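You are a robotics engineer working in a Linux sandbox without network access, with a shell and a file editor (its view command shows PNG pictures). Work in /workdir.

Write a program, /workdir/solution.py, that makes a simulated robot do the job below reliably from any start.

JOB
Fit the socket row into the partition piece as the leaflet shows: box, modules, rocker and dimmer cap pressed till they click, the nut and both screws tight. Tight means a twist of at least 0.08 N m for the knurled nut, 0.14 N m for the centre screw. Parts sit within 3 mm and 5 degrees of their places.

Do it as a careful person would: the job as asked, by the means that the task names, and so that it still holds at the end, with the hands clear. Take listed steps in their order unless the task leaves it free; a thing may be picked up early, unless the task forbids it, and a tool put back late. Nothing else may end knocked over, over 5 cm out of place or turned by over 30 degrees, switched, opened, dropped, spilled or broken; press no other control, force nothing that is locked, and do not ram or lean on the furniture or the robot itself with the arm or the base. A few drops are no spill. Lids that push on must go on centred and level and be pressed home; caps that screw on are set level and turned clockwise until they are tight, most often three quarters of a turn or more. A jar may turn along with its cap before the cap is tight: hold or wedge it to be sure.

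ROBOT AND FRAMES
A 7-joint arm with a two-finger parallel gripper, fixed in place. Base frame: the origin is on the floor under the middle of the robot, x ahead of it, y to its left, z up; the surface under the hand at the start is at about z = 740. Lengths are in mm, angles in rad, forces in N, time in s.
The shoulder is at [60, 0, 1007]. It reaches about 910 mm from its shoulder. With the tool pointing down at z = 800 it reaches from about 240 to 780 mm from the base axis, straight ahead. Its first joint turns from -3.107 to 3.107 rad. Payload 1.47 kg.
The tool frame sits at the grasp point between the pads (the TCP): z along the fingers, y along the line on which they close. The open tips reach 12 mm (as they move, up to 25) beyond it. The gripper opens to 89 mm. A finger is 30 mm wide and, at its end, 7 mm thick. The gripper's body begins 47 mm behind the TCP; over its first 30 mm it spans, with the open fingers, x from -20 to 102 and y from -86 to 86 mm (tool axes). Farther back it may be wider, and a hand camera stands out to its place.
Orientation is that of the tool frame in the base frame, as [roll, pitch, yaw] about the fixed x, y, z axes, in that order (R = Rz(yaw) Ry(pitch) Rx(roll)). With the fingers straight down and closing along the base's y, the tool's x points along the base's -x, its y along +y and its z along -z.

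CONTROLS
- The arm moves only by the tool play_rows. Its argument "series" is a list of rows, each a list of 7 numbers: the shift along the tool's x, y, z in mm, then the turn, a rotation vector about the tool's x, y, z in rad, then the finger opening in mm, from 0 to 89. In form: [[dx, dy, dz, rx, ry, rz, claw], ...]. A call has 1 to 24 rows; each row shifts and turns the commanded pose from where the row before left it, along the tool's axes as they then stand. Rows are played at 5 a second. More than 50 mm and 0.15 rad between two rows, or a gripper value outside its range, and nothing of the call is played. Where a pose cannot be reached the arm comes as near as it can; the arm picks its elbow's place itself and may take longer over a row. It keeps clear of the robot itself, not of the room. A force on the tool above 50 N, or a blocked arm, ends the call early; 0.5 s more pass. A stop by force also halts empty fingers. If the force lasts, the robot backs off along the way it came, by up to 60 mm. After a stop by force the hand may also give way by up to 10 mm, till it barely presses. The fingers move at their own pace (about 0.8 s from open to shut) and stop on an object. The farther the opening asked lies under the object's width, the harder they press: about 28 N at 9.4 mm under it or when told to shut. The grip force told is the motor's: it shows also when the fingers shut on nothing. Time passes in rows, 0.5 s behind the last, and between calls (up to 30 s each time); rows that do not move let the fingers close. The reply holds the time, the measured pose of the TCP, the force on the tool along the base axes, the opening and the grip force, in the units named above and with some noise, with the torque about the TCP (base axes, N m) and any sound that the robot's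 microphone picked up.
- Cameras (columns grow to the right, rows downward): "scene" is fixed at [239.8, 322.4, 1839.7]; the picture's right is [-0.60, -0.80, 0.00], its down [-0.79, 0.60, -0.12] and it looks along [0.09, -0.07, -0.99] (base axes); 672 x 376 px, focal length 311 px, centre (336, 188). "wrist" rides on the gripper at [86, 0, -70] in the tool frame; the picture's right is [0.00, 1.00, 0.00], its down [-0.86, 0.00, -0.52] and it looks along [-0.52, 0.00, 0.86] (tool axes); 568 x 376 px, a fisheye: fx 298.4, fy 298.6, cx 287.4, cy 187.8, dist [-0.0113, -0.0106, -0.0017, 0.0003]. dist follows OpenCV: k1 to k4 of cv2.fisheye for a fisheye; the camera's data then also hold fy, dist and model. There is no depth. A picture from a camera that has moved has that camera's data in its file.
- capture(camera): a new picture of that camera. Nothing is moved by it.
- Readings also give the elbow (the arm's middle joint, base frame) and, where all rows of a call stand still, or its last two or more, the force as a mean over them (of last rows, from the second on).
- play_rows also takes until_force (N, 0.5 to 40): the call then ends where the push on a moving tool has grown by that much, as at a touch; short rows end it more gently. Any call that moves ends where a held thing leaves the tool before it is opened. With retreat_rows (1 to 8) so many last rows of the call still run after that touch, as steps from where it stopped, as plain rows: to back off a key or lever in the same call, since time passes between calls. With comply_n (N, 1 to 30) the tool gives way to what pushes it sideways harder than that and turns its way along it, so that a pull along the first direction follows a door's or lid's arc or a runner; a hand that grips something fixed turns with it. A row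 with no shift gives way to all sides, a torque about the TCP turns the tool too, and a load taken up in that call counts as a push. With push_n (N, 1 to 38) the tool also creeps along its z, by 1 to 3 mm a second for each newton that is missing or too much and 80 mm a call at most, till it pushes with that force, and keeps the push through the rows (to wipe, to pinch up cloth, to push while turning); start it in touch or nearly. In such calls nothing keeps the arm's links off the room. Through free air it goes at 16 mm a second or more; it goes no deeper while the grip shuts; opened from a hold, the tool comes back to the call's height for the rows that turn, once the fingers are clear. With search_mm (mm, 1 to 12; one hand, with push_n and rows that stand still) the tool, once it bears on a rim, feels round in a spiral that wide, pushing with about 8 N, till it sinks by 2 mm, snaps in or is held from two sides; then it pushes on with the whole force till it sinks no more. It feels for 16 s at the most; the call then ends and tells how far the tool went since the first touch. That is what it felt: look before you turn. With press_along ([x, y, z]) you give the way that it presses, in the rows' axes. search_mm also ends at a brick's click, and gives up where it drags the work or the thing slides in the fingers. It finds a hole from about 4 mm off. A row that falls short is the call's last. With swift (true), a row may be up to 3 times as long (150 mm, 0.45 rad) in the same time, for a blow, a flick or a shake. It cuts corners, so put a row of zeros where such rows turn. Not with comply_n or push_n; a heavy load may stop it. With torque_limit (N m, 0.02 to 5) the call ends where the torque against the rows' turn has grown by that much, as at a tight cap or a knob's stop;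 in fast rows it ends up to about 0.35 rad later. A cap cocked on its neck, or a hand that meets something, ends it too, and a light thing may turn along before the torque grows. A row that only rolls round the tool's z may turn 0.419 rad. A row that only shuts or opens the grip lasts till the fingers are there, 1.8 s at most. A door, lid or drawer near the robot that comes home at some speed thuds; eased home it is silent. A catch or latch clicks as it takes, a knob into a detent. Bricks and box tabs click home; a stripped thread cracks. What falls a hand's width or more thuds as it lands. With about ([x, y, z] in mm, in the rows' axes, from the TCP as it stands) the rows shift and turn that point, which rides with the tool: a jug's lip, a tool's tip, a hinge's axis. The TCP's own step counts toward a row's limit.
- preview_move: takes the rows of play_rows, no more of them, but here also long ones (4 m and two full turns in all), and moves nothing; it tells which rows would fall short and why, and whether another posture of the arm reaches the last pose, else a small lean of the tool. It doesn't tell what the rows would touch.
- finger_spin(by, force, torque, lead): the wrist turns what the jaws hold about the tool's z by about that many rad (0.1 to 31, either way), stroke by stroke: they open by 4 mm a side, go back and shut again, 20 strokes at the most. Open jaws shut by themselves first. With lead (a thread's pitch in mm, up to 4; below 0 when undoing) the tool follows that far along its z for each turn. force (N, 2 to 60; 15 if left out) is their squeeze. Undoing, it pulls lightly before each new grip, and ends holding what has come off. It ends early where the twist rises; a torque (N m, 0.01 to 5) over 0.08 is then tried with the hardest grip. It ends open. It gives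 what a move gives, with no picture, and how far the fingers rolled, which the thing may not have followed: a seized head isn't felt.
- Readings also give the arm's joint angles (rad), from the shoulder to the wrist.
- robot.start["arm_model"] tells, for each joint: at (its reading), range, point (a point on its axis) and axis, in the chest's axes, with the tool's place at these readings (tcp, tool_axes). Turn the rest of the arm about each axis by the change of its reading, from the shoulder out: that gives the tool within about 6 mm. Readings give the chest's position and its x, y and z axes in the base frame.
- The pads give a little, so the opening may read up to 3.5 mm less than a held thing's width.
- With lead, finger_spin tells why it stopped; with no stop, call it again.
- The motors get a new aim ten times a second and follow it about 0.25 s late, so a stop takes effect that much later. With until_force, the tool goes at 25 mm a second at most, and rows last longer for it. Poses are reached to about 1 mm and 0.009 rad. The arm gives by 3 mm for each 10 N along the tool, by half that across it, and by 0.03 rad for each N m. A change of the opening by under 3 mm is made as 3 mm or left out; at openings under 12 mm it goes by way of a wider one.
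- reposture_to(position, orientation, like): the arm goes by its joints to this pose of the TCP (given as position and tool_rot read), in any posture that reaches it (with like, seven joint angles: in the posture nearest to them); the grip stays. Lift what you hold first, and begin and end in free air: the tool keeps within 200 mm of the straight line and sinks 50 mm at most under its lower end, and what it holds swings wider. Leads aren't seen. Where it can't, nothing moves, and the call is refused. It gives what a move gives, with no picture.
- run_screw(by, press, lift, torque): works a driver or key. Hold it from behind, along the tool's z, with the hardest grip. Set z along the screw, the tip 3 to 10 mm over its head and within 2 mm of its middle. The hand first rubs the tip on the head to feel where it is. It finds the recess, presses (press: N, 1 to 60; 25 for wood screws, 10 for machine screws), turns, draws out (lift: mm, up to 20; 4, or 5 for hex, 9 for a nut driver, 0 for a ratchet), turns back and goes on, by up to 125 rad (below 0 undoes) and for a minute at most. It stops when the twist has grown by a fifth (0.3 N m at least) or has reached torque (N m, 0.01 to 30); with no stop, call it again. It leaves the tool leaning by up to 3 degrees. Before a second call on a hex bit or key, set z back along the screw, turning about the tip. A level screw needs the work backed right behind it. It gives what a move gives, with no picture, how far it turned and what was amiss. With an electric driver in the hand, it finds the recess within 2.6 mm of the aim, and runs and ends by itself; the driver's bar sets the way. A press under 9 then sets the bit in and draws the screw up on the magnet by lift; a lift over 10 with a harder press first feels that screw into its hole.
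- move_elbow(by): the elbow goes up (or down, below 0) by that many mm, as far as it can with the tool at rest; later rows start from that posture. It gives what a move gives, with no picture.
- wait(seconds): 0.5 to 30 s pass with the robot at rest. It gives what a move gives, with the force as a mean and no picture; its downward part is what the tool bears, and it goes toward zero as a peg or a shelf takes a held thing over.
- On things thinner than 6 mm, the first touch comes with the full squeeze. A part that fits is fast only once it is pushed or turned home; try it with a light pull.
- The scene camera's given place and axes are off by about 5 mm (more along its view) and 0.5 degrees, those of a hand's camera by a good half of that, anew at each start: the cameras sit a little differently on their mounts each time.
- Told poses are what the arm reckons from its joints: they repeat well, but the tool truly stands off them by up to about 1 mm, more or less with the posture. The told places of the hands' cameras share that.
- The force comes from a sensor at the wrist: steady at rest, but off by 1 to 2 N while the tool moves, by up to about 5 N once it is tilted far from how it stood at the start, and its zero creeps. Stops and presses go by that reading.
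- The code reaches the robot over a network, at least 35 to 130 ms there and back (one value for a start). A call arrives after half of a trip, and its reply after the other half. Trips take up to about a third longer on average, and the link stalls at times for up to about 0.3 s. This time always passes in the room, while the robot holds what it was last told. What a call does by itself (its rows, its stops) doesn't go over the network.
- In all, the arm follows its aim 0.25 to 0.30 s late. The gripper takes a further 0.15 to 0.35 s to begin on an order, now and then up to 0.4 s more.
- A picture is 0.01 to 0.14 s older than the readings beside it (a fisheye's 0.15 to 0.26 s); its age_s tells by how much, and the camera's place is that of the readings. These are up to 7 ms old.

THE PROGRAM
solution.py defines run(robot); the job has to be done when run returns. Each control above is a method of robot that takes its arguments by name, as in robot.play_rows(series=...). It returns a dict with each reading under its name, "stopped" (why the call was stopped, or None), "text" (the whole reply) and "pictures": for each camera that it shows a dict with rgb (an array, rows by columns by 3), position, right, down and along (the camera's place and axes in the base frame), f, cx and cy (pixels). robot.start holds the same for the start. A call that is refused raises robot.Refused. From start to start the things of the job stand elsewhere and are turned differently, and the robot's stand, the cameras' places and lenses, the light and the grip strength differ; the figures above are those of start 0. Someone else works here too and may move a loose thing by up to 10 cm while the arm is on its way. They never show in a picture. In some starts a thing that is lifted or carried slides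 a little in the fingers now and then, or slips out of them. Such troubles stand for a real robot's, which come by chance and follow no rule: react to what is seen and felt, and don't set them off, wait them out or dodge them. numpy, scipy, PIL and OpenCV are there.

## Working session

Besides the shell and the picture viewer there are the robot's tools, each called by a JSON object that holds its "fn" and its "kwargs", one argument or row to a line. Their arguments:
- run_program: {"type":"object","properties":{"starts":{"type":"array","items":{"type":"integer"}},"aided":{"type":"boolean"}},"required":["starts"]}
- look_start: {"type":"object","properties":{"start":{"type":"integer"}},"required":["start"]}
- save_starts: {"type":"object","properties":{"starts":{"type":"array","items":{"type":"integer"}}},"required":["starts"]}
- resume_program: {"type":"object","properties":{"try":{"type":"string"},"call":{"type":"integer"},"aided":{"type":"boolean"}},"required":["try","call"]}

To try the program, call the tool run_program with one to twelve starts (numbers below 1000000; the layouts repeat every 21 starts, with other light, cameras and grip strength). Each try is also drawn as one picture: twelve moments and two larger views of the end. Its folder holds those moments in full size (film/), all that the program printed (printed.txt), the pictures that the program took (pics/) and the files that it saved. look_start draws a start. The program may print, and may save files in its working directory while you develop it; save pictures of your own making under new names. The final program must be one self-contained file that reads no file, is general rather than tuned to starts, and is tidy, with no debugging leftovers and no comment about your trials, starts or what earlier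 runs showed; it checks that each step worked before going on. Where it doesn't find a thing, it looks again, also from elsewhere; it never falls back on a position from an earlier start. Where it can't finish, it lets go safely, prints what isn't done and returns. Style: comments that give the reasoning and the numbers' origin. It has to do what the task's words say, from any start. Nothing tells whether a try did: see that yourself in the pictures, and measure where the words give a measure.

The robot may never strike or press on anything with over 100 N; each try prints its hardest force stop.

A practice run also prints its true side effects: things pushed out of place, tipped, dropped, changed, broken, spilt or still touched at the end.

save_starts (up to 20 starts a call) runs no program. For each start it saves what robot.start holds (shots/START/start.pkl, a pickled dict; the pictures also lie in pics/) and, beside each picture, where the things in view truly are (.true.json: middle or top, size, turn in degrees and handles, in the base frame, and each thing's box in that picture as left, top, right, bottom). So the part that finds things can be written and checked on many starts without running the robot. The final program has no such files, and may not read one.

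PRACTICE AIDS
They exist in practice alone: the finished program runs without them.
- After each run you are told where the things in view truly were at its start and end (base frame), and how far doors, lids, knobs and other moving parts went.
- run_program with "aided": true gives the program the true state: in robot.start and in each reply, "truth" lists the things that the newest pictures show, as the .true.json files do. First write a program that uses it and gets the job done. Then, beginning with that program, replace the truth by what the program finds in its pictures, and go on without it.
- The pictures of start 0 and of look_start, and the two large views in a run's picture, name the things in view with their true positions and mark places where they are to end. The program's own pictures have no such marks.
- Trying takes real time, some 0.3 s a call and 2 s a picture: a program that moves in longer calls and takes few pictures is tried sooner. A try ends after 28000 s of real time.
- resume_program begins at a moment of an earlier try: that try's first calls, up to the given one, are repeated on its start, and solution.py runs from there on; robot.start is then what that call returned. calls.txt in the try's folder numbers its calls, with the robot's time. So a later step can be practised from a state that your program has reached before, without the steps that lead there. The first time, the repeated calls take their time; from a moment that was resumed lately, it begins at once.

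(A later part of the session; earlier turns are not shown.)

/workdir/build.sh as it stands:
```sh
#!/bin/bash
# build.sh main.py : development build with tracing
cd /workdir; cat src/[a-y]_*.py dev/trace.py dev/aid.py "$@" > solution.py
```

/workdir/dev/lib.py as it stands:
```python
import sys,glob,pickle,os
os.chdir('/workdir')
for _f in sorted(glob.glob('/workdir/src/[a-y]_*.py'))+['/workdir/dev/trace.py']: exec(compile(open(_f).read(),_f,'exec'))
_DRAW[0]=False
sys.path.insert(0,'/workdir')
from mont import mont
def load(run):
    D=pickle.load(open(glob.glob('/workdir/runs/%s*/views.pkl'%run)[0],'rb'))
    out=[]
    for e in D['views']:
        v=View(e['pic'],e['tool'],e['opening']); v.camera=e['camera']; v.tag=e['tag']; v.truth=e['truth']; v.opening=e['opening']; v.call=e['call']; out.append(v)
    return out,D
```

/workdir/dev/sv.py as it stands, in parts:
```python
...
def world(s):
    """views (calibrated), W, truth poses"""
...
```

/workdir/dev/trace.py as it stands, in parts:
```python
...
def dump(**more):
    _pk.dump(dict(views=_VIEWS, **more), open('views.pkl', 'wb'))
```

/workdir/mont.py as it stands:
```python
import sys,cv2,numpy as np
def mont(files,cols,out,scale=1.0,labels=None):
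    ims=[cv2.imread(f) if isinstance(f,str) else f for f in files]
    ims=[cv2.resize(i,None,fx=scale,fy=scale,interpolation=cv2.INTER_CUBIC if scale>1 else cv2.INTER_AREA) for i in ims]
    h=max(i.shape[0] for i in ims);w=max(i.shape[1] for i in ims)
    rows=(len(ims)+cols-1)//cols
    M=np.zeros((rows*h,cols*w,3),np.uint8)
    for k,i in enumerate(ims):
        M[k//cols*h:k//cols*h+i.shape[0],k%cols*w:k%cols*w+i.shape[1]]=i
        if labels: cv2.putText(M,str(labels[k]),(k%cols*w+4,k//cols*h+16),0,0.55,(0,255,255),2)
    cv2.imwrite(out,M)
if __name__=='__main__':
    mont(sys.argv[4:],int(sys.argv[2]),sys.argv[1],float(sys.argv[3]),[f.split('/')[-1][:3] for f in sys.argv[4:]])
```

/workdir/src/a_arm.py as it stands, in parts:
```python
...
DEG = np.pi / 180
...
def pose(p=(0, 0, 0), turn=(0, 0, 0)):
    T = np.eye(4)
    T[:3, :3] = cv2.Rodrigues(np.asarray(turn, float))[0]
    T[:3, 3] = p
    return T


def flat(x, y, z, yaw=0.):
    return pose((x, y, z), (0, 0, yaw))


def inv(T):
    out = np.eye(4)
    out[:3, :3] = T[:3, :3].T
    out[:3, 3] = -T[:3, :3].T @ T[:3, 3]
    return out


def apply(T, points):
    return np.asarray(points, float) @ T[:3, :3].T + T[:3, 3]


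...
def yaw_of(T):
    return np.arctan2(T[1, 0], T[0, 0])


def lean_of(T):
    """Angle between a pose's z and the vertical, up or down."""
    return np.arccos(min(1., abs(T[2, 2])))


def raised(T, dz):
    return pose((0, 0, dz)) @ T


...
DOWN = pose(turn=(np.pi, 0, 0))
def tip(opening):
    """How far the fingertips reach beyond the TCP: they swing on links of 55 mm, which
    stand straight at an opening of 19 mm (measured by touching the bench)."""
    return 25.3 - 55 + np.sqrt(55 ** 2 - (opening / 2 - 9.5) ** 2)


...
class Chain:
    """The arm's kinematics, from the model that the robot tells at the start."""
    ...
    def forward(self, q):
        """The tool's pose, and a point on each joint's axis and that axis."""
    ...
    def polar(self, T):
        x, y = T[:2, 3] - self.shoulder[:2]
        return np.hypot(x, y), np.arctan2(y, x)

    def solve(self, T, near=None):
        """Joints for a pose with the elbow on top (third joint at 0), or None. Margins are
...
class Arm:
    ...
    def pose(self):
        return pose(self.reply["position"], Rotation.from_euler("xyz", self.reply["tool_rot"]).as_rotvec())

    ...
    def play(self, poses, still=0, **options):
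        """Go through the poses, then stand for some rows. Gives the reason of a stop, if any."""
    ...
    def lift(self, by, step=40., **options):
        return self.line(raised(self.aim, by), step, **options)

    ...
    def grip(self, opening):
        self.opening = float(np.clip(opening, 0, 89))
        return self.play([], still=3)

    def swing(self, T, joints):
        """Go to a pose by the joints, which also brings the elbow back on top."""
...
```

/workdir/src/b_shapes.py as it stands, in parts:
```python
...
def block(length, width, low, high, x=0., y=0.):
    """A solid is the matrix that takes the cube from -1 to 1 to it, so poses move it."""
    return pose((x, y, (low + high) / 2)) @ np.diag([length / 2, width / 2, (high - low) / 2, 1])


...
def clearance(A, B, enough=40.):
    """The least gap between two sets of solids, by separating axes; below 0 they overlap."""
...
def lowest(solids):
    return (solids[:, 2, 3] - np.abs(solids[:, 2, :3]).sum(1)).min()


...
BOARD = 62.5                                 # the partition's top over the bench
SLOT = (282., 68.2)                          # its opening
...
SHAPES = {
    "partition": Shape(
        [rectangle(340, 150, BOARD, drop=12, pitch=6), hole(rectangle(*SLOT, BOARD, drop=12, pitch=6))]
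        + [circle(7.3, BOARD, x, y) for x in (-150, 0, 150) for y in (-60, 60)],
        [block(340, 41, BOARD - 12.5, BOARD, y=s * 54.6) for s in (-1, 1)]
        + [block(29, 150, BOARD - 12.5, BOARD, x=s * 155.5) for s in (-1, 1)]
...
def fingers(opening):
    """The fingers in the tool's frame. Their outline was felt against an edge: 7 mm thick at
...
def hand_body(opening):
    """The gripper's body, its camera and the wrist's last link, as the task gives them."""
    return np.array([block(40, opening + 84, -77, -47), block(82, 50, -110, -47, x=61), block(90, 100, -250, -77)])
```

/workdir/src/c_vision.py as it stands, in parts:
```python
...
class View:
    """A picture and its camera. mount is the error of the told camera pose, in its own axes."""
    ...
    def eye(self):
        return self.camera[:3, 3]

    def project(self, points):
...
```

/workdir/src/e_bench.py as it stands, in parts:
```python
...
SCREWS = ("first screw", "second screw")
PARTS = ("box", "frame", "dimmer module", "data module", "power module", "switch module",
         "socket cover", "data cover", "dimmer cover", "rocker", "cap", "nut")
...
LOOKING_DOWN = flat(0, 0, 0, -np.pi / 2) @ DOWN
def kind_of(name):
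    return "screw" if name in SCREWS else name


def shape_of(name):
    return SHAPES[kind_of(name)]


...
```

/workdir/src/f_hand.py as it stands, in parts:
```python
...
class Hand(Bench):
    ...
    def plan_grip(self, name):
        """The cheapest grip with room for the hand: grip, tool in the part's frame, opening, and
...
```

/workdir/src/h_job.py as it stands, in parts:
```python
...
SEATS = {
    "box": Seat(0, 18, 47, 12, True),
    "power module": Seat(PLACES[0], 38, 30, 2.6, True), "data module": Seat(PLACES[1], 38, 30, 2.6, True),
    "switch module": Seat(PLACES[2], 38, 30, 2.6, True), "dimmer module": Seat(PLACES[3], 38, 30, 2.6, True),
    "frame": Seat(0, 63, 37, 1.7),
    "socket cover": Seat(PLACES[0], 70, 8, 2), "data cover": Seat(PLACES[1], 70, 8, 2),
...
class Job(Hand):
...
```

```bash
cd /workdir && cat > dev/c20.py <<'E'
from lib import *
import pickle
for run in ('035_start14','035_start1'):
    d,ch,aim,opening,n=pickle.load(open(glob.glob('runs/%s/state_trouble.pkl'%run)[0],'rb'))
    c=Chain.__new__(Chain); c.__dict__.update(ch)
    W=d['at']['partition']; print(run,W[:3,3],yaw_of(W)/DEG, c.shoulder)
    cam=d['camera']
    if run.endswith('14'):
        pts=[(apply(W,(x,y,0)),400) for y in (-150,20) for x in (-380,-140,100,320)]
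    else:
        fr=flat(344,-150,740,yaw_of(W)); pts=[(apply(fr,(x,y,0)),330) for y in (-70,70) for x in (-70,70)]
    for p,h in pts:
        frame=flat(*p[:2],740,c.polar(pose(p))[1])
        for lean in np.array([0,10,-10,20,-20,30,-30])*DEG:
            T=frame@pose((-h*np.tan(lean),0,h),(0,-lean,0))@LOOKING_DOWN@inv(cam)
            q=c.solve(T)
            if q is not None: print(p,round(c.polar(pose(p))[0]),round(lean/DEG),T[:3,3],q, c.forward(q)[1][4]); break
E
cd dev && python3 c20.py; cd ..; python3 - <<'E'
import cv2
print(cv2.imread('/workdir/runs/035_start1/fit020_power_module.jpg').shape)
E
sed -n 185,216p runs/035_start1/trace.txt | cut -c1-200
```

```text
035_start14 [496.69 -59.09 740.  ] -89.89233442107525 [  60.2    0.1 1007. ]
[345.98 320.63 740.  ] 429 0 [ 321.19  292.9  1037.08] [ 0.84 -0.69  0.    2.65 -0.    0.64  0.  ] [ 192.76  149.11 1208.9 ]
[346.43  80.63 740.  ] 297 0 [ 310.61   70.6  1037.08] [ 0.28 -1.34  0.    2.89 -0.    1.05  0.  ] [ 125.1    18.57 1208.82]
[ 346.88 -159.37  740.  ] 328 0 [ 314.4  -141.25 1037.08] [-0.51 -1.18  0.    2.85 -0.    0.92  0.  ] [ 146.04  -47.4  1208.87]
[ 347.29 -379.37  740.  ] 476 0 [ 324.89 -349.68 1037.08] [-0.92 -0.51  0.    2.53 -0.    0.57  0.  ] [ 208.71 -195.85 1208.9 ]
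[515.98 320.95 740.  ] 557 0 [ 485.54  299.58 1037.08] [ 0.61 -0.21  0.    2.28 -0.    0.53  0.  ] [ 327.8   188.73 1208.88]
[516.43  80.95 740.  ] 463 0 [ 479.8    74.5  1037.08] [ 0.18 -0.55  0.    2.56 -0.    0.59  0.  ] [ 289.95   41.03 1208.9 ]
[ 516.88 -159.05  740.  ] 484 0 [ 481.77 -146.77 1037.08] [-0.33 -0.48  0.    2.51 -0.    0.57  0.  ] [ 299.79  -83.17 1208.91]
[ 517.29 -379.05  740.  ] 594 0 [ 488.7  -355.27 1037.08] [-0.69 -0.09  0.    2.16 -0.    0.53  0.  ] [ 340.42 -232.06 1208.9 ]
035_start1 [494.35 -10.35 739.8 ] -89.98688078709635 [  60.    0. 1007.]
[273.98 -80.02 740.  ] 228 -10 [276.19 -81.27 974.49] [-0.36 -1.36  0.    2.99  0.    1.14 -0.  ] [ 126.65  -25.23 1177.52]
[ 274.02 -220.02  740.  ] 307 -10 [ 275.48 -222.09  974.49] [-0.8  -0.9   0.    2.85  0.    0.83 -0.  ] [ 164.22 -107.67 1177.57]
[413.98 -79.98 740.  ] 363 0 [376.58 -71.94 966.27] [-0.22 -0.96  0.    2.98  0.    0.58 -0.  ] [ 188.91  -29.4  1138.55]
[ 414.02 -219.98  740.  ] 417 0 [ 381.31 -200.13  966.27] [-0.56 -0.67  0.    2.84  0.01  0.42 -0.  ] [ 217.84  -98.37 1138.54]
(752, 1136, 3)
  #114 capture 25 None
   fit 13 ['box'] [493.95 -10.57 757.75] [  0.06   0.08 -89.94] share 0.97 n 333 miss 0.16
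box in partition [ 0.22 -0.4  17.95] [-0.01  0.09  0.05] 0.9669669669669669
== saved the box at call 114
  #115 rows3  t 198.3 [500.1, -10.2, 896.0] F [0.1, 0.1, 0.2] w 88.9 0.0 j3 0.09 
  #116 reposture_to  t 200.1 [456.1, -218.0, 883.3] F [0.2, 0.0, 0.1] w 88.9 0.0 j3 -0.17 
  #117 rows1  t 200.8 [456.6, -217.5, 883.0] F [-0.1, 0.1, 0.2] w 88.9 0.2 j3 -0.17 
  #118 capture 26 None
   fit 14 ['power module'] [ 456.81 -218.81  740.46] [ 0.04 -0.01 16.51] share 1.00 n 165 miss 0.09
   squared 5.1367626
  #119 rows3  t 202.7 [456.6, -217.5, 883.0] F [0.0, 0.1, 0.2] w 61.9 0.1 j3 -0.17 
  #120 rows1  t 203.5 [457.1, -219.0, 868.4] F [0.2, -0.1, 0.0] w 61.9 0.0 j3 -0.17 
  #121 rows13 {'until_force': 6} t 207.1 [457.0, -218.9, 793.3] F [0.0, 0.0, 0.3] w 61.9 0.1 j3 -0.16 
  #122 rows3  t 208.8 [457.0, -218.7, 793.2] F [-0.1, -0.1, 0.6] w 46.0 27.0 j3 -0.16 
  #123 rows4  t 210.2 [456.4, -217.4, 882.7] F [-0.2, 0.0, -0.4] w 46.0 27.0 j3 -0.18 
  #124 rows1  t 211.0 [456.7, -217.9, 882.9] F [0.0, 0.0, -0.5] w 46.0 27.4 j3 -0.18 
  #125 capture 27 power module
   fit 15 ['power module'] [ 456.16 -217.91  830.29] [ 0.18 -0.06 16.18] share 0.28 n 139 miss 0.40
   fit 16 ['power module'] [ 456.8  -219.78  829.64] [-1.28 -0.25 16.39] share 0.22 n 152 miss 0.44
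   fit 17 ['power module'] [ 457.7  -220.59  826.04] [-1.46 -0.2  15.95] share 0.25 n 153 miss 0.61
   fit 18 ['power module'] [ 457.17 -219.08  822.57] [ 0.53  0.03 16.18] share 0.20 n 155 miss 0.42
   fit 19 ['power module'] [ 457.53 -220.15  818.67] [-1.25 -0.27 16.43] share 0.16 n 155 miss 0.35
  #126 reposture_to  t 214.2 [344.6, -150.4, 882.5] F [0.0, 0.1, -0.5] w 46.0 27.4 j3 0.00 
  #127 rows2 {'until_force': 8} t 217.9 [344.3, -150.2, 804.6] F [0.0, 0.0, -0.5] w 46.0 27.0 j3 0.00 
  #128 rows8 {'until_force': 3} t 218.9 [344.5, -150.3, 804.2] F [-0.2, 0.3, 0.8] w 46.0 27.8 j3 0.00 stopped in row 3: FORCE
  #129 rows3  t 220.5 [344.5, -150.3, 804.2] F [0.0, 0.1, 0.3] w 59.3 0.1 j3 0.00 
  #130 rows3  t 221.7 [343.8, -149.9, 894.1] F [-0.1, 0.1, -0.1] w 59.3 0.0 j3 0.01 
  #131 rows3  t 223.5 [344.2, -150.1, 894.3] F [0.1, 0.1, 0.1] w 88.9 0.0 j3 0.01 
  #132 reposture_to  t 227.8 [344.4, -149.9, 883.3] F [-0.1, 0.0, 0.2] w 88.9 0.0 j3 -0.04 
  #133 rows1  t 228.8 [344.4, -150.0, 883.4] F [0.0, 0.0, 0.1] w 88.9 0.0 j3 -0.04 
  #134 capture 28 None
   fit 20 ['power module'] [ 343.61 -151.12  739.29] [  0.05  -0.02 -43.99] share 0.53 n 165 miss 0.25
```

View /workdir/runs/035_start1/fit020_power_module.jpg

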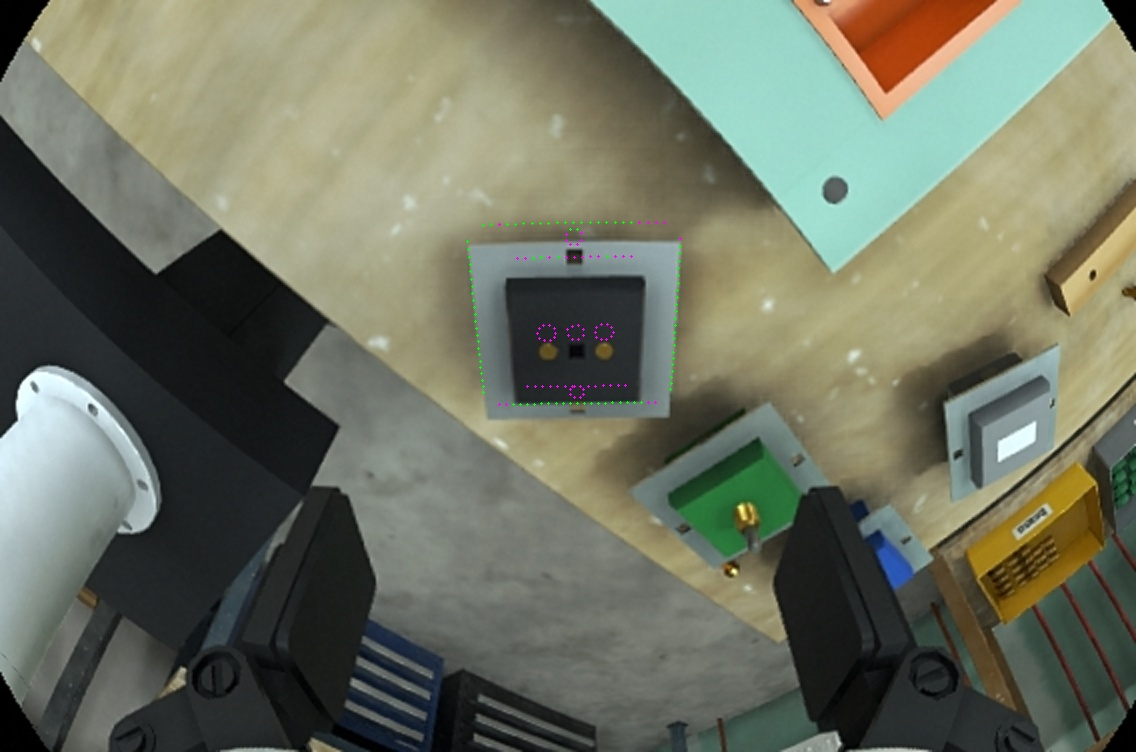

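```bash
cd /workdir && python3 mont.py v/a.png 2 0.6 runs/035_start1/fit014*.jpg runs/035_start1/fit015*.jpg
```

```text
(no output)
```

View /workdir/v/a.png

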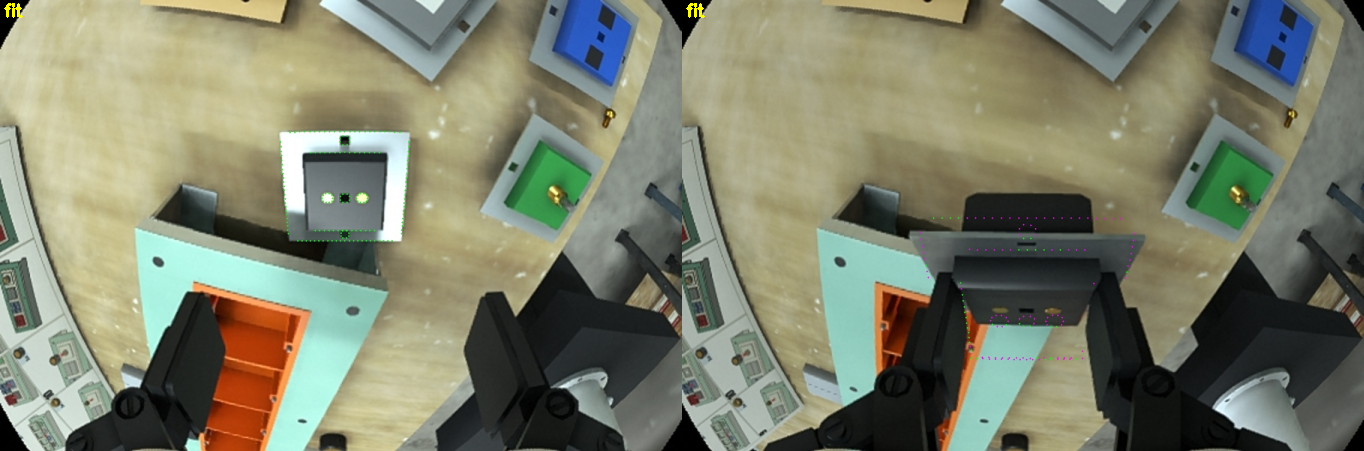

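```bash
cd /workdir && ls runs/035_start14/film | head -20; python3 -c "
import cv2
a=cv2.imread('runs/035_start14/film.png'); print(a.shape)"
```

```text
00_0s.png
01_0s.png
02_6s.png
03_6s.png
04_12s.png
05_12s.png
06_17s.png
07_17s.png
08_23s.png
09_23s.png
10_24s.png
11_24s.png
(1000, 1280, 3)
```

View /workdir/runs/035_start14/film.png

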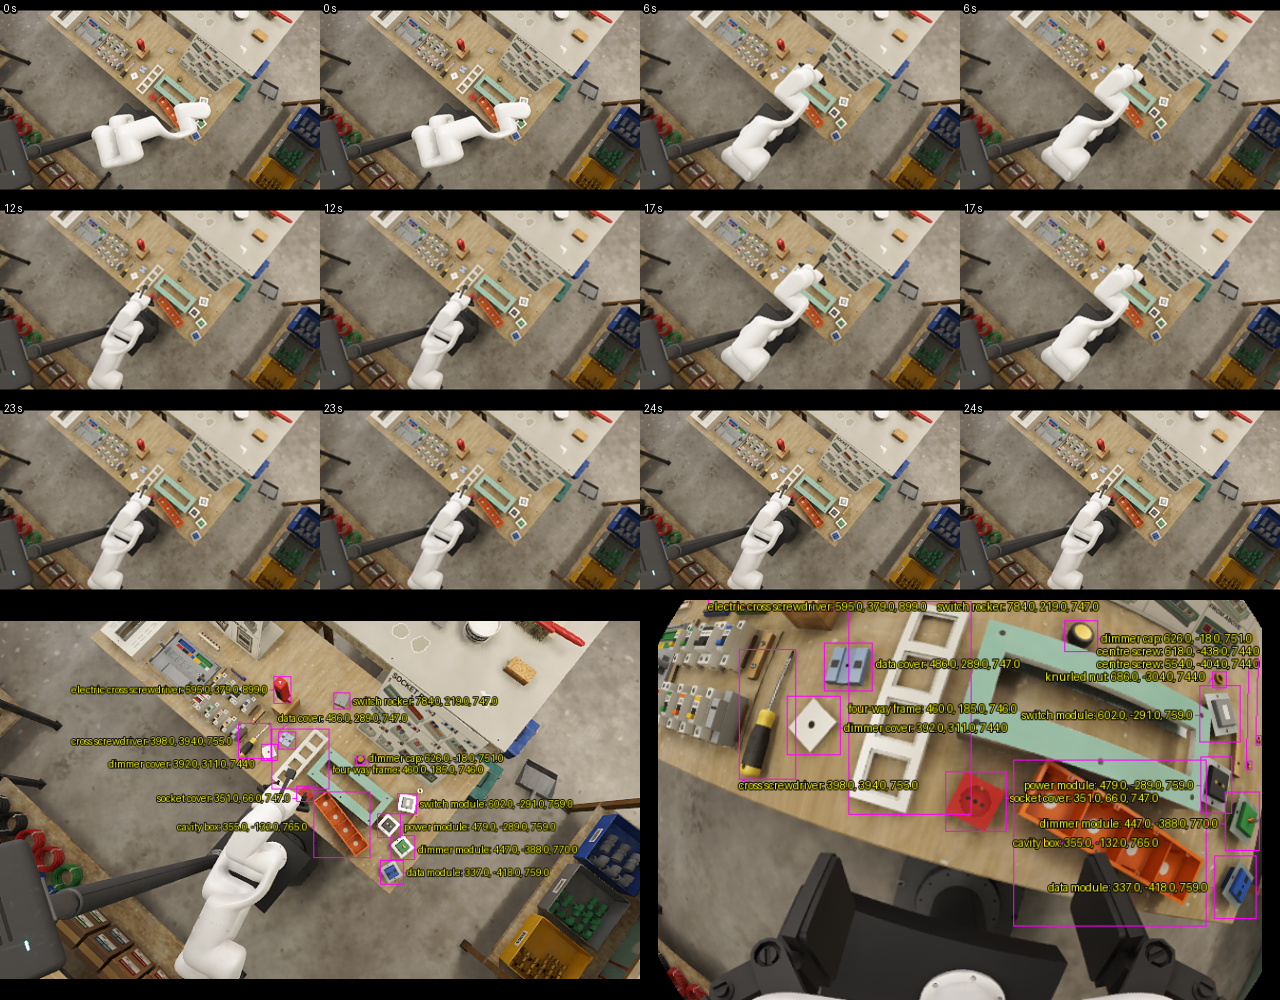

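```bash
cd /workdir
cat > dev/mk.py <<'E'
from sv import *
out={}
for s in range(20):
    V,W,at=world(s); out[s]=(W,at)
pickle.dump(out,open('/workdir/dev/worlds.pkl','wb'))
print(at.keys())
E
cd dev && python3 mk.py && cat > plan.py <<'E'
from lib import *
import time
WORLDS=pickle.load(open('/workdir/dev/worlds.pkl','rb'))
START=pickle.load(open('/workdir/shots/0/start.pkl','rb'))
class R: start=START
def job(s):
    b=Job(R); W,at=WORLDS[s]; b.level=739.8; b.at['partition']=W
    ren={'screw 1':SCREWS[0],'screw 2':SCREWS[1],'cross screwdriver':'hand driver'}
    for n,T in at.items():
        n=ren.get(n,n)
        if kind_of(n) in SHAPES and n!='partition': b.at[n]=T
    for n in('driver','tool block'): b.at[n]=W@pose((-440,100,0))
    b.at['strip']=W@pose((300,68,0)); b.arm.reply=dict(START)
    return b
def rel(b,n):
    T=inv(b.at['partition'])@b.at[n]; return '(%.0f,%.0f,%.0f°)'%(T[0,3],T[1,3],yaw_of(T)/DEG)
if __name__=='__main__':
  for s in map(int,sys.argv[1:]) if sys.argv[1:] else range(20):
    b=job(s); W=b.at['partition']; t0=time.time()
    shaft=W@block(SLOT[0]+40,SLOT[1],0,BOARD)[None]
    inside=[n for n in (*PARTS,*SCREWS) if n in b.at and clearance(b.at[n]@shape_of(n).solids,shaft)<0]
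    msg=[]
    for n in inside+["box","power module","data module","switch module","dimmer module","frame","socket cover","data cover",*SCREWS,"driver","rocker","dimmer cover","nut","cap"]:
        if n not in b.at: continue
        tag='*' if n in inside else ''
        under=min(clearance(raised(b.at[n],r)@shape_of(n).solids,W@SHAPES['partition'].solids) for r in (0,10,20,30,40,50))
        try:
            g,tool,op,fits=b.plan_grip(n)
            if not fits or tag or under<2: msg.append('%s%s%s %s h%.0f lean%.0f op%.0f under%.1f'%(tag,n,rel(b,n),'fit' if fits else 'stage',g.heading/DEG,lean_of(tool)/DEG,op,under))
        except Trouble as t: msg.append('%s%s%s NOROOM r%.0f'%(tag,n,rel(b,n),b.chain.polar(b.at[n])[0]))
        if n in SEATS and not tag: b.at[n]=W@SEATS[n].pose
        elif n!='driver': del b.at[n]
    print(s,'yaw%.0f'%(yaw_of(W)/DEG),'%.0fs'%(time.time()-t0),'; '.join(msg))
E
python3 plan.py
```

```text
dict_keys(['frame', 'socket cover', 'data cover', 'dimmer cover', 'box', 'power module', 'data module', 'switch module', 'dimmer module', 'rocker', 'nut', 'cap', 'driver', 'way bar (green end pushed in: it drives in; red: o', 'leaflet', 'cross screwdriver', 'screw 1', 'screw 2'])
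0 yaw-45 6s frame(-243,-35,90°) stage h90 lean0 op40 under32.4; data cover(-256,227,-158°) stage h270 lean24 op71 under40.0; first screw(394,8,-16°) stage h0 lean12 op25 under40.0; second screw(326,185,83°) stage h0 lean36 op25 under40.0; nut(380,128,105°) stage h315 lean24 op37 under40.0
1 yaw-90 1s *cap(20,9,-40°) fit h135 lean0 op52 under7.5; power module(208,-37,-74°) fit h90 lean0 op62 under-5.6; frame(-238,-61,81°) stage h90 lean0 op40 under5.8
2 yaw-90 8s *nut(100,4,-150°) NOROOM r454; frame(-246,-60,-90°) stage h270 lean0 op40 under35.1
3 yaw-45 2s *cap(-33,-2,163°) fit h285 lean0 op52 under13.7; dimmer module(326,234,53°) stage h0 lean24 op62 under40.0; frame(-241,-34,91°) stage h90 lean0 op40 under29.6; data cover(-346,99,28°) stage h0 lean12 op71 under40.0; rocker(-275,191,-62°) stage h180 lean12 op71 under40.0
4 yaw-45 4s *cap(-45,-16,12°) stage h75 lean0 op52 under-0.4; data module(359,57,-170°) stage h270 lean12 op62 under40.0; frame(-235,-34,89°) stage h90 lean0 op40 under23.0; first screw(66,118,-47°) stage h180 lean0 op19 under37.5; rocker(-282,222,109°) stage h0 lean24 op71 under40.0
5 yaw-45 6s *nut(-34,-6,169°) fit h285 lean0 op37 under15.5; frame(-252,-64,86°) stage h90 lean0 op40 under32.0; second screw(344,54,-138°) stage h180 lean0 op25 under40.0; rocker(-248,289,-20°) stage h90 lean48 op71 under40.0; dimmer cover(-252,189,160°) stage h270 lean12 op71 under40.0; cap(317,195,-63°) stage h120 lean24 op52 under40.0
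6 yaw-90 5s *rocker(-81,-3,77°) NOROOM r448; *first screw(25,-8,45°) NOROOM r427; frame(-221,-42,88°) stage h90 lean0 op40 under6.0; data cover(-299,231,118°) stage h0 lean12 op71 under40.0
7 yaw-90 3s *nut(24,1,-109°) fit h195 lean0 op37 under19.9; switch module(280,249,-69°) stage h90 lean24 op62 under40.0; frame(-252,-18,90°) stage h90 lean0 op40 under40.0; second screw(207,-1,126°) stage h0 lean36 op19 under31.7
8 yaw-135 3s *first screw(44,1,-24°) NOROOM r456; frame(-242,-55,84°) stage h90 lean0 op40 under17.5; rocker(-319,257,-173°) stage h270 lean24 op61 under40.0
9 yaw-90 3s *cap(-3,11,-72°) fit h165 lean0 op52 under5.4; *second screw(129,-1,-33°) NOROOM r473; power module(346,188,-154°) stage h180 lean12 op62 under40.0; frame(-233,-24,88°) stage h90 lean0 op40 under19.3; rocker(-311,268,-153°) stage h270 lean12 op71 under40.0
10 yaw-90 2s dimmer module(342,168,47°) stage h0 lean12 op62 under40.0; frame(-238,-41,88°) stage h90 lean0 op40 under23.4
11 yaw-45 4s *dimmer module(102,-1,92°) NOROOM r515; frame(-229,-11,92°) stage h90 lean0 op40 under16.6; first screw(189,171,36°) stage h0 lean0 op25 under40.0; cap(240,160,-82°) stage h150 lean0 op52 under40.0
12 yaw-45 13s *nut(-91,-2,119°) NOROOM r507; frame(-230,-19,95°) stage h90 lean0 op40 under14.3; first screw(49,112,-13°) NOROOM r618; rocker(-355,220,-19°) NOROOM r798
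13 yaw-45 2s *cap(43,11,-115°) fit h210 lean0 op46 under4.9; switch module(330,158,21°) stage h0 lean36 op62 under40.0; frame(-235,-19,84°) stage h90 lean0 op40 under14.5; first screw(128,122,-81°) stage h180 lean0 op25 under40.0
14 yaw-90 2s box(72,-141,168°) fit h270 lean0 op18 under0.5; frame(-245,-36,90°) stage h90 lean0 op40 under35.0; rocker(-279,288,-75°) stage h180 lean12 op71 under40.0
15 yaw-45 9s switch module(313,138,-113°) stage h180 lean36 op62 under40.0; frame(-236,-62,88°) stage h90 lean0 op40 under20.6; data cover(-345,125,32°) stage h90 lean24 op61 under40.0; first screw(373,51,112°) stage h0 lean48 op25 under40.0; second screw(98,121,-142°) NOROOM r707; nut(185,152,65°) stage h0 lean12 op37 under40.0; cap(31,140,21°) stage h60 lean0 op52 under40.0
16 yaw-90 3s *second screw(-63,-11,-89°) stage h180 lean0 op25 under19.2; frame(-233,-55,95°) stage h90 lean0 op40 under20.2; first screw(303,203,75°) stage h0 lean0 op25 under40.0; rocker(-32,116,-149°) stage h90 lean12 op65 under4.0; dimmer cover(-310,254,60°) stage h90 lean12 op71 under40.0
17 yaw-45 3s dimmer module(327,233,-19°) stage h90 lean24 op62 under40.0; frame(-257,-12,89°) stage h90 lean0 op40 under40.0; data cover(-354,145,-15°) stage h180 lean12 op71 under40.0; first screw(-30,126,-43°) stage h180 lean0 op19 under40.0; second screw(165,-151,-127°) stage h180 lean0 op25 under40.0; rocker(-290,243,-29°) stage h180 lean36 op71 under40.0
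18 yaw-135 3s *first screw(-3,-3,178°) NOROOM r452; data module(300,247,-100°) stage h180 lean24 op62 under40.0; frame(-244,15,89°) stage h90 lean0 op40 under32.5; rocker(-378,245,-88°) NOROOM r771
19 yaw-45 3s power module(369,87,-46°) stage h90 lean24 op62 under40.0; frame(-250,-7,85°) stage h90 lean0 op40 under32.1; first screw(-66,120,-87°) stage h180 lean12 op25 under40.0; rocker(-244,198,21°) stage h90 lean24 op71 under40.0; dimmer cover(-329,222,104°) stage h0 lean36 op71 under40.0
```

```bash
cd /workdir/dev && cat > c21.py <<'E'
from plan import *
def fingers2(opening):
    end = tip(opening)
    steps = (7, 0, 10), (14, 10, 40), (19, 40, 46), (26, 46, 52), (34,52,56), (43, 56, 75)
    return np.array([block(30, thick, end - far, end - near, y=side * (opening + thick) / 2) for side in (-1, 1) for thick, near, far in steps])
P=SHAPES['partition'].solids
for lean in (20,25,30,35,40):
  row=[]
  for tilt in (-5,0,5,10,15):
    tool=pose((0,0,0),(0,-lean*DEG,0))@flat(0,0,0,np.pi/2)@pose(turn=(0,-tilt*DEG,0))@DOWN@pose((0,0,-tip(0)))
    F=tool@fingers2(0); tool=raised(tool,1-lowest(F)); F=tool@fingers2(0); B=tool@hand_body(0)
    best=max((x for x in range(80,160) if clearance(pose((x,0,0))@F,P)>1),default=0)
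    row.append('%d body %.0f cam %.0f'%(best-7*np.cos(lean*DEG),clearance(pose((best,0,0))@B[[0,2]],P),clearance(pose((best,0,0))@B[1:2],P)))
  print(lean,row)
for s in (9,11,6):
  b=job(s); print(s,{n:rel(b,n) for n in b.at}, apply(inv(b.at['partition']),b.chain.shoulder))
E
python3 c21.py; ls ../runs/035_start15/film; python3 - <<'E'
import cv2,glob
f=sorted(glob.glob('/workdir/runs/028_start31/film/*'));print(f, cv2.imread(f[0]).shape)
E
```

```text
20 ['119 body 7 cam -5', '120 body 14 cam -0', '119 body 7 cam 4', '117 body 0 cam 9', '-6 body -6 cam 14']
25 ['128 body 7 cam -9', '128 body 12 cam -0', '128 body 7 cam -0', '126 body -1 cam 4', '-6 body -8 cam 9']
30 ['132 body 2 cam -13', '133 body 5 cam -0', '132 body 2 cam -5', '131 body -2 cam -0', '-6 body -10 cam 5']
35 ['138 body -5 cam -17', '139 body -0 cam -0', '138 body -5 cam -10', '137 body -9 cam -5', '-5 body -12 cam -1']
40 ['142 body -14 cam -22', '143 body -0 cam -0', '142 body -14 cam -15', '141 body -17 cam -11', '-5 body -20 cam -6']
9 {'partition': '(0,0,0°)', 'frame': '(-233,-24,88°)', 'socket cover': '(-331,-150,-92°)', 'data cover': '(-330,22,90°)', 'dimmer cover': '(-351,-51,-2°)', 'box': '(-23,-152,-9°)', 'power module': '(346,188,-154°)', 'data module': '(318,-160,-3°)', 'switch module': '(269,-55,-88°)', 'dimmer module': '(207,-156,106°)', 'rocker': '(-311,268,-153°)', 'nut': '(362,-51,85°)', 'cap': '(-3,11,-72°)', 'driver': '(-440,100,0°)', 'hand driver': '(-429,-101,83°)', 'leaflet': '(18,210,-1°)', 'tool block': '(-440,100,0°)', 'first screw': '(125,146,35°)', 'second screw': '(129,-1,-33°)', 'strip': '(300,68,0°)'} [ -59.97 -434.56  266.92]
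11 {'partition': '(0,0,0°)', 'frame': '(-229,-11,92°)', 'socket cover': '(-322,-162,171°)', 'data cover': '(-358,31,-5°)', 'dimmer cover': '(-360,-80,-15°)', 'box': '(-17,-158,-5°)', 'power module': '(233,-89,97°)', 'data module': '(336,-153,20°)', 'switch module': '(220,10,85°)', 'dimmer module': '(102,-1,92°)', 'rocker': '(-341,125,-102°)', 'nut': '(358,48,-110°)', 'cap': '(240,160,-82°)', 'driver': '(-440,100,0°)', 'hand driver': '(-441,-93,97°)', 'leaflet': '(25,234,1°)', 'tool block': '(-440,100,0°)', 'first screw': '(189,171,36°)', 'second screw': '(170,-179,165°)', 'strip': '(300,68,0°)'} [ -17.09 -501.77  267.19]
6 {'partition': '(0,0,-0°)', 'frame': '(-221,-42,88°)', 'socket cover': '(-338,-168,35°)', 'data cover': '(-299,231,118°)', 'dimmer cover': '(-336,121,-110°)', 'box': '(-5,-158,-3°)', 'power module': '(260,-35,-86°)', 'data module': '(361,-155,-91°)', 'switch module': '(362,-50,-5°)', 'dimmer module': '(226,-189,72°)', 'rocker': '(-81,-3,77°)', 'nut': '(171,-112,110°)', 'cap': '(62,124,38°)', 'driver': '(-440,100,-0°)', 'hand driver': '(-445,-95,89°)', 'leaflet': '(12,231,-4°)', 'first screw': '(25,-8,45°)', 'second screw': '(-43,141,67°)', 'tool block': '(-440,100,-0°)', 'strip': '(300,68,-0°)'} [  39.26 -435.12  267.18]
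00_0s.png
01_27s.png
02_47s.png
03_104s.png
04_134s.png
05_159s.png
06_198s.png
07_233s.png
08_290s.png
09_361s.png
10_425s.png
11_518s.png
['/workdir/runs/028_start31/film/00_542s.png', '/workdir/runs/028_start31/film/01_571s.png', '/workdir/runs/028_start31/film/02_571s.png', '/workdir/runs/028_start31/film/03_606s.png', '/workdir/runs/028_start31/film/04_638s.png', '/workdir/runs/028_start31/film/05_671s.png', '/workdir/runs/028_start31/film/06_671s.png', '/workdir/runs/028_start31/film/07_711s.png', '/workdir/runs/028_start31/film/08_752s.png', '/workdir/runs/028_start31/film/09_791s.png', '/workdir/runs/028_start31/film/10_791s.png', '/workdir/runs/028_start31/film/11_827s.png'] (400, 640, 3)
```

```bash
cd /workdir && cat > dev/t8.py <<'E'
def run(robot):
  b=Job(robot); arm=b.arm; out=[]
  try:
    sc=View(robot.start['pictures']['scene']); eye=sc.eye
    bearing=b.chain.polar(pose(eye))[1]
    arm.lift(120)
    base=flat(*eye[:2],1520,bearing)@pose((130,0,0),(0,-np.pi/2,0))@DOWN   # tool level, pointing outward, camera on top
    for roll,op in ((0,0),(90,0),(180-15,0),(0,60)):
        T=base@flat(0,0,0,roll*DEG); q=b.chain.solve(T); print(roll,q)
        arm.swing(T,q); arm.grip(op); arm.play([],2)
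        out.append((robot.capture(camera='scene')['pictures']['scene'],arm.pose,arm.width))
  finally: _pk.dump(out,open('hand.pkl','wb'))
E
./build.sh dev/t8.py
```

```text
(no output)
```

{"fn": "run_program", "kwargs": {
  "starts": [0],
  "aided": true
}}

```text
start 0: the program ran to its end; ended at 24 s after 17 calls; force stops 0; side effects: none; picture: runs/036_start0/film.png
truly, at the start (base frame, mm): four-way frame middle [301.0, 491.0, 746.0], turned 45.0 degrees; socket cover middle [133.0, 484.0, 747.0], turned -127.0 degrees; data cover middle [477.0, 686.0, 747.0], turned 157.0 degrees; dimmer cover middle [196.0, 547.0, 744.0], turned 127.0 degrees; cavity box middle [406.0, 239.0, 765.0], turned -42.0 degrees; power module middle [619.0, 126.0, 759.0], turned 34.0 degrees; data module middle [634.0, -10.0, 759.0], turned -53.0 degrees; switch module middle [703.0, 211.0, 759.0], turned -46.0 degrees; dimmer module middle [549.0, 42.0, 770.0], turned 34.0 degrees; switch rocker middle [260.0, 603.0, 747.0], turned -18.0 degrees; knurled nut middle [857.0, 166.0, 744.0], turned 60.0 degrees; dimmer cap middle [678.0, 303.0, 751.0], turned 79.0 degrees; cross screwdriver middle [112.0, 592.0, 755.0], turned 47.0 degrees; blank module middle [44.0, 621.0, 779.0], turned -45.0 degrees; electric cross screwdriver middle [259.0, 724.0, 899.0], turned 45.0 degrees; way bar (green end pushed in: it drives in; red: o middle [262.0, 721.0, 848.0], slid to 5.0 (shut -5.0, open 5.0)
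truly, at the end (base frame, mm): four-way frame middle [301.0, 491.0, 746.0], turned 45.0 degrees; socket cover middle [133.0, 484.0, 747.0], turned -127.0 degrees; data cover middle [477.0, 686.0, 747.0], turned 157.0 degrees; cavity box middle [406.0, 239.0, 765.0], turned -42.0 degrees; power module middle [619.0, 126.0, 759.0], turned 34.0 degrees; data module middle [634.0, -10.0, 759.0], turned -53.0 degrees; switch module middle [703.0, 211.0, 759.0], turned -46.0 degrees; dimmer module middle [549.0, 42.0, 770.0], turned 34.0 degrees; dimmer cap middle [678.0, 303.0, 751.0], turned 79.0 degrees
truly, parts that move: way bar (green end pushed in: it drives in; red: o slides from -5 (shut) to 5 (open) mm: 5 at the start, 5 to 5 on the way, 5 at the end
0 [ 1.06 -0.4   0.    1.76  0.    0.21 -0.  ]
90 [ 1.06 -0.4   0.    1.77 -0.    0.21  1.57]
165 [ 1.06 -0.4   0.    1.76 -0.    0.21  2.88]
0 [ 1.06 -0.4   0.    1.76  0.    0.21 -0.  ]
```

```bash
cd /workdir/dev && cat > c22.py <<'E'
from lib import *
out=pickle.load(open('runs/036_start0/hand.pkl','rb')); ims=[]
for pic,T,w in out:
    v=View(pic); c=v.project(apply(T,(20,0,-70))).astype(int); R=100; k=3
    im=cv2.resize(cv2.getRectSubPix(pic['rgb'][...,::-1].copy(),(2*R,2*R),(float(c[0]),float(c[1]))),None,fx=k,fy=k,interpolation=cv2.INTER_CUBIC)
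    for S in T@np.concatenate([hand_body(w)[:2],fingers(w)]):
        P=(v.project(apply(S,[(i,j,l) for i in(-1,1) for j in(-1,1) for l in(-1,1)]))-c+R)*k
        cv2.polylines(im,[cv2.convexHull(P.astype(np.int32))],True,(0,255,0),1)
    ims.append(im)
mont(ims,2,'v/a.png')
E
python3 c22.py
```

```text
(no output)
```

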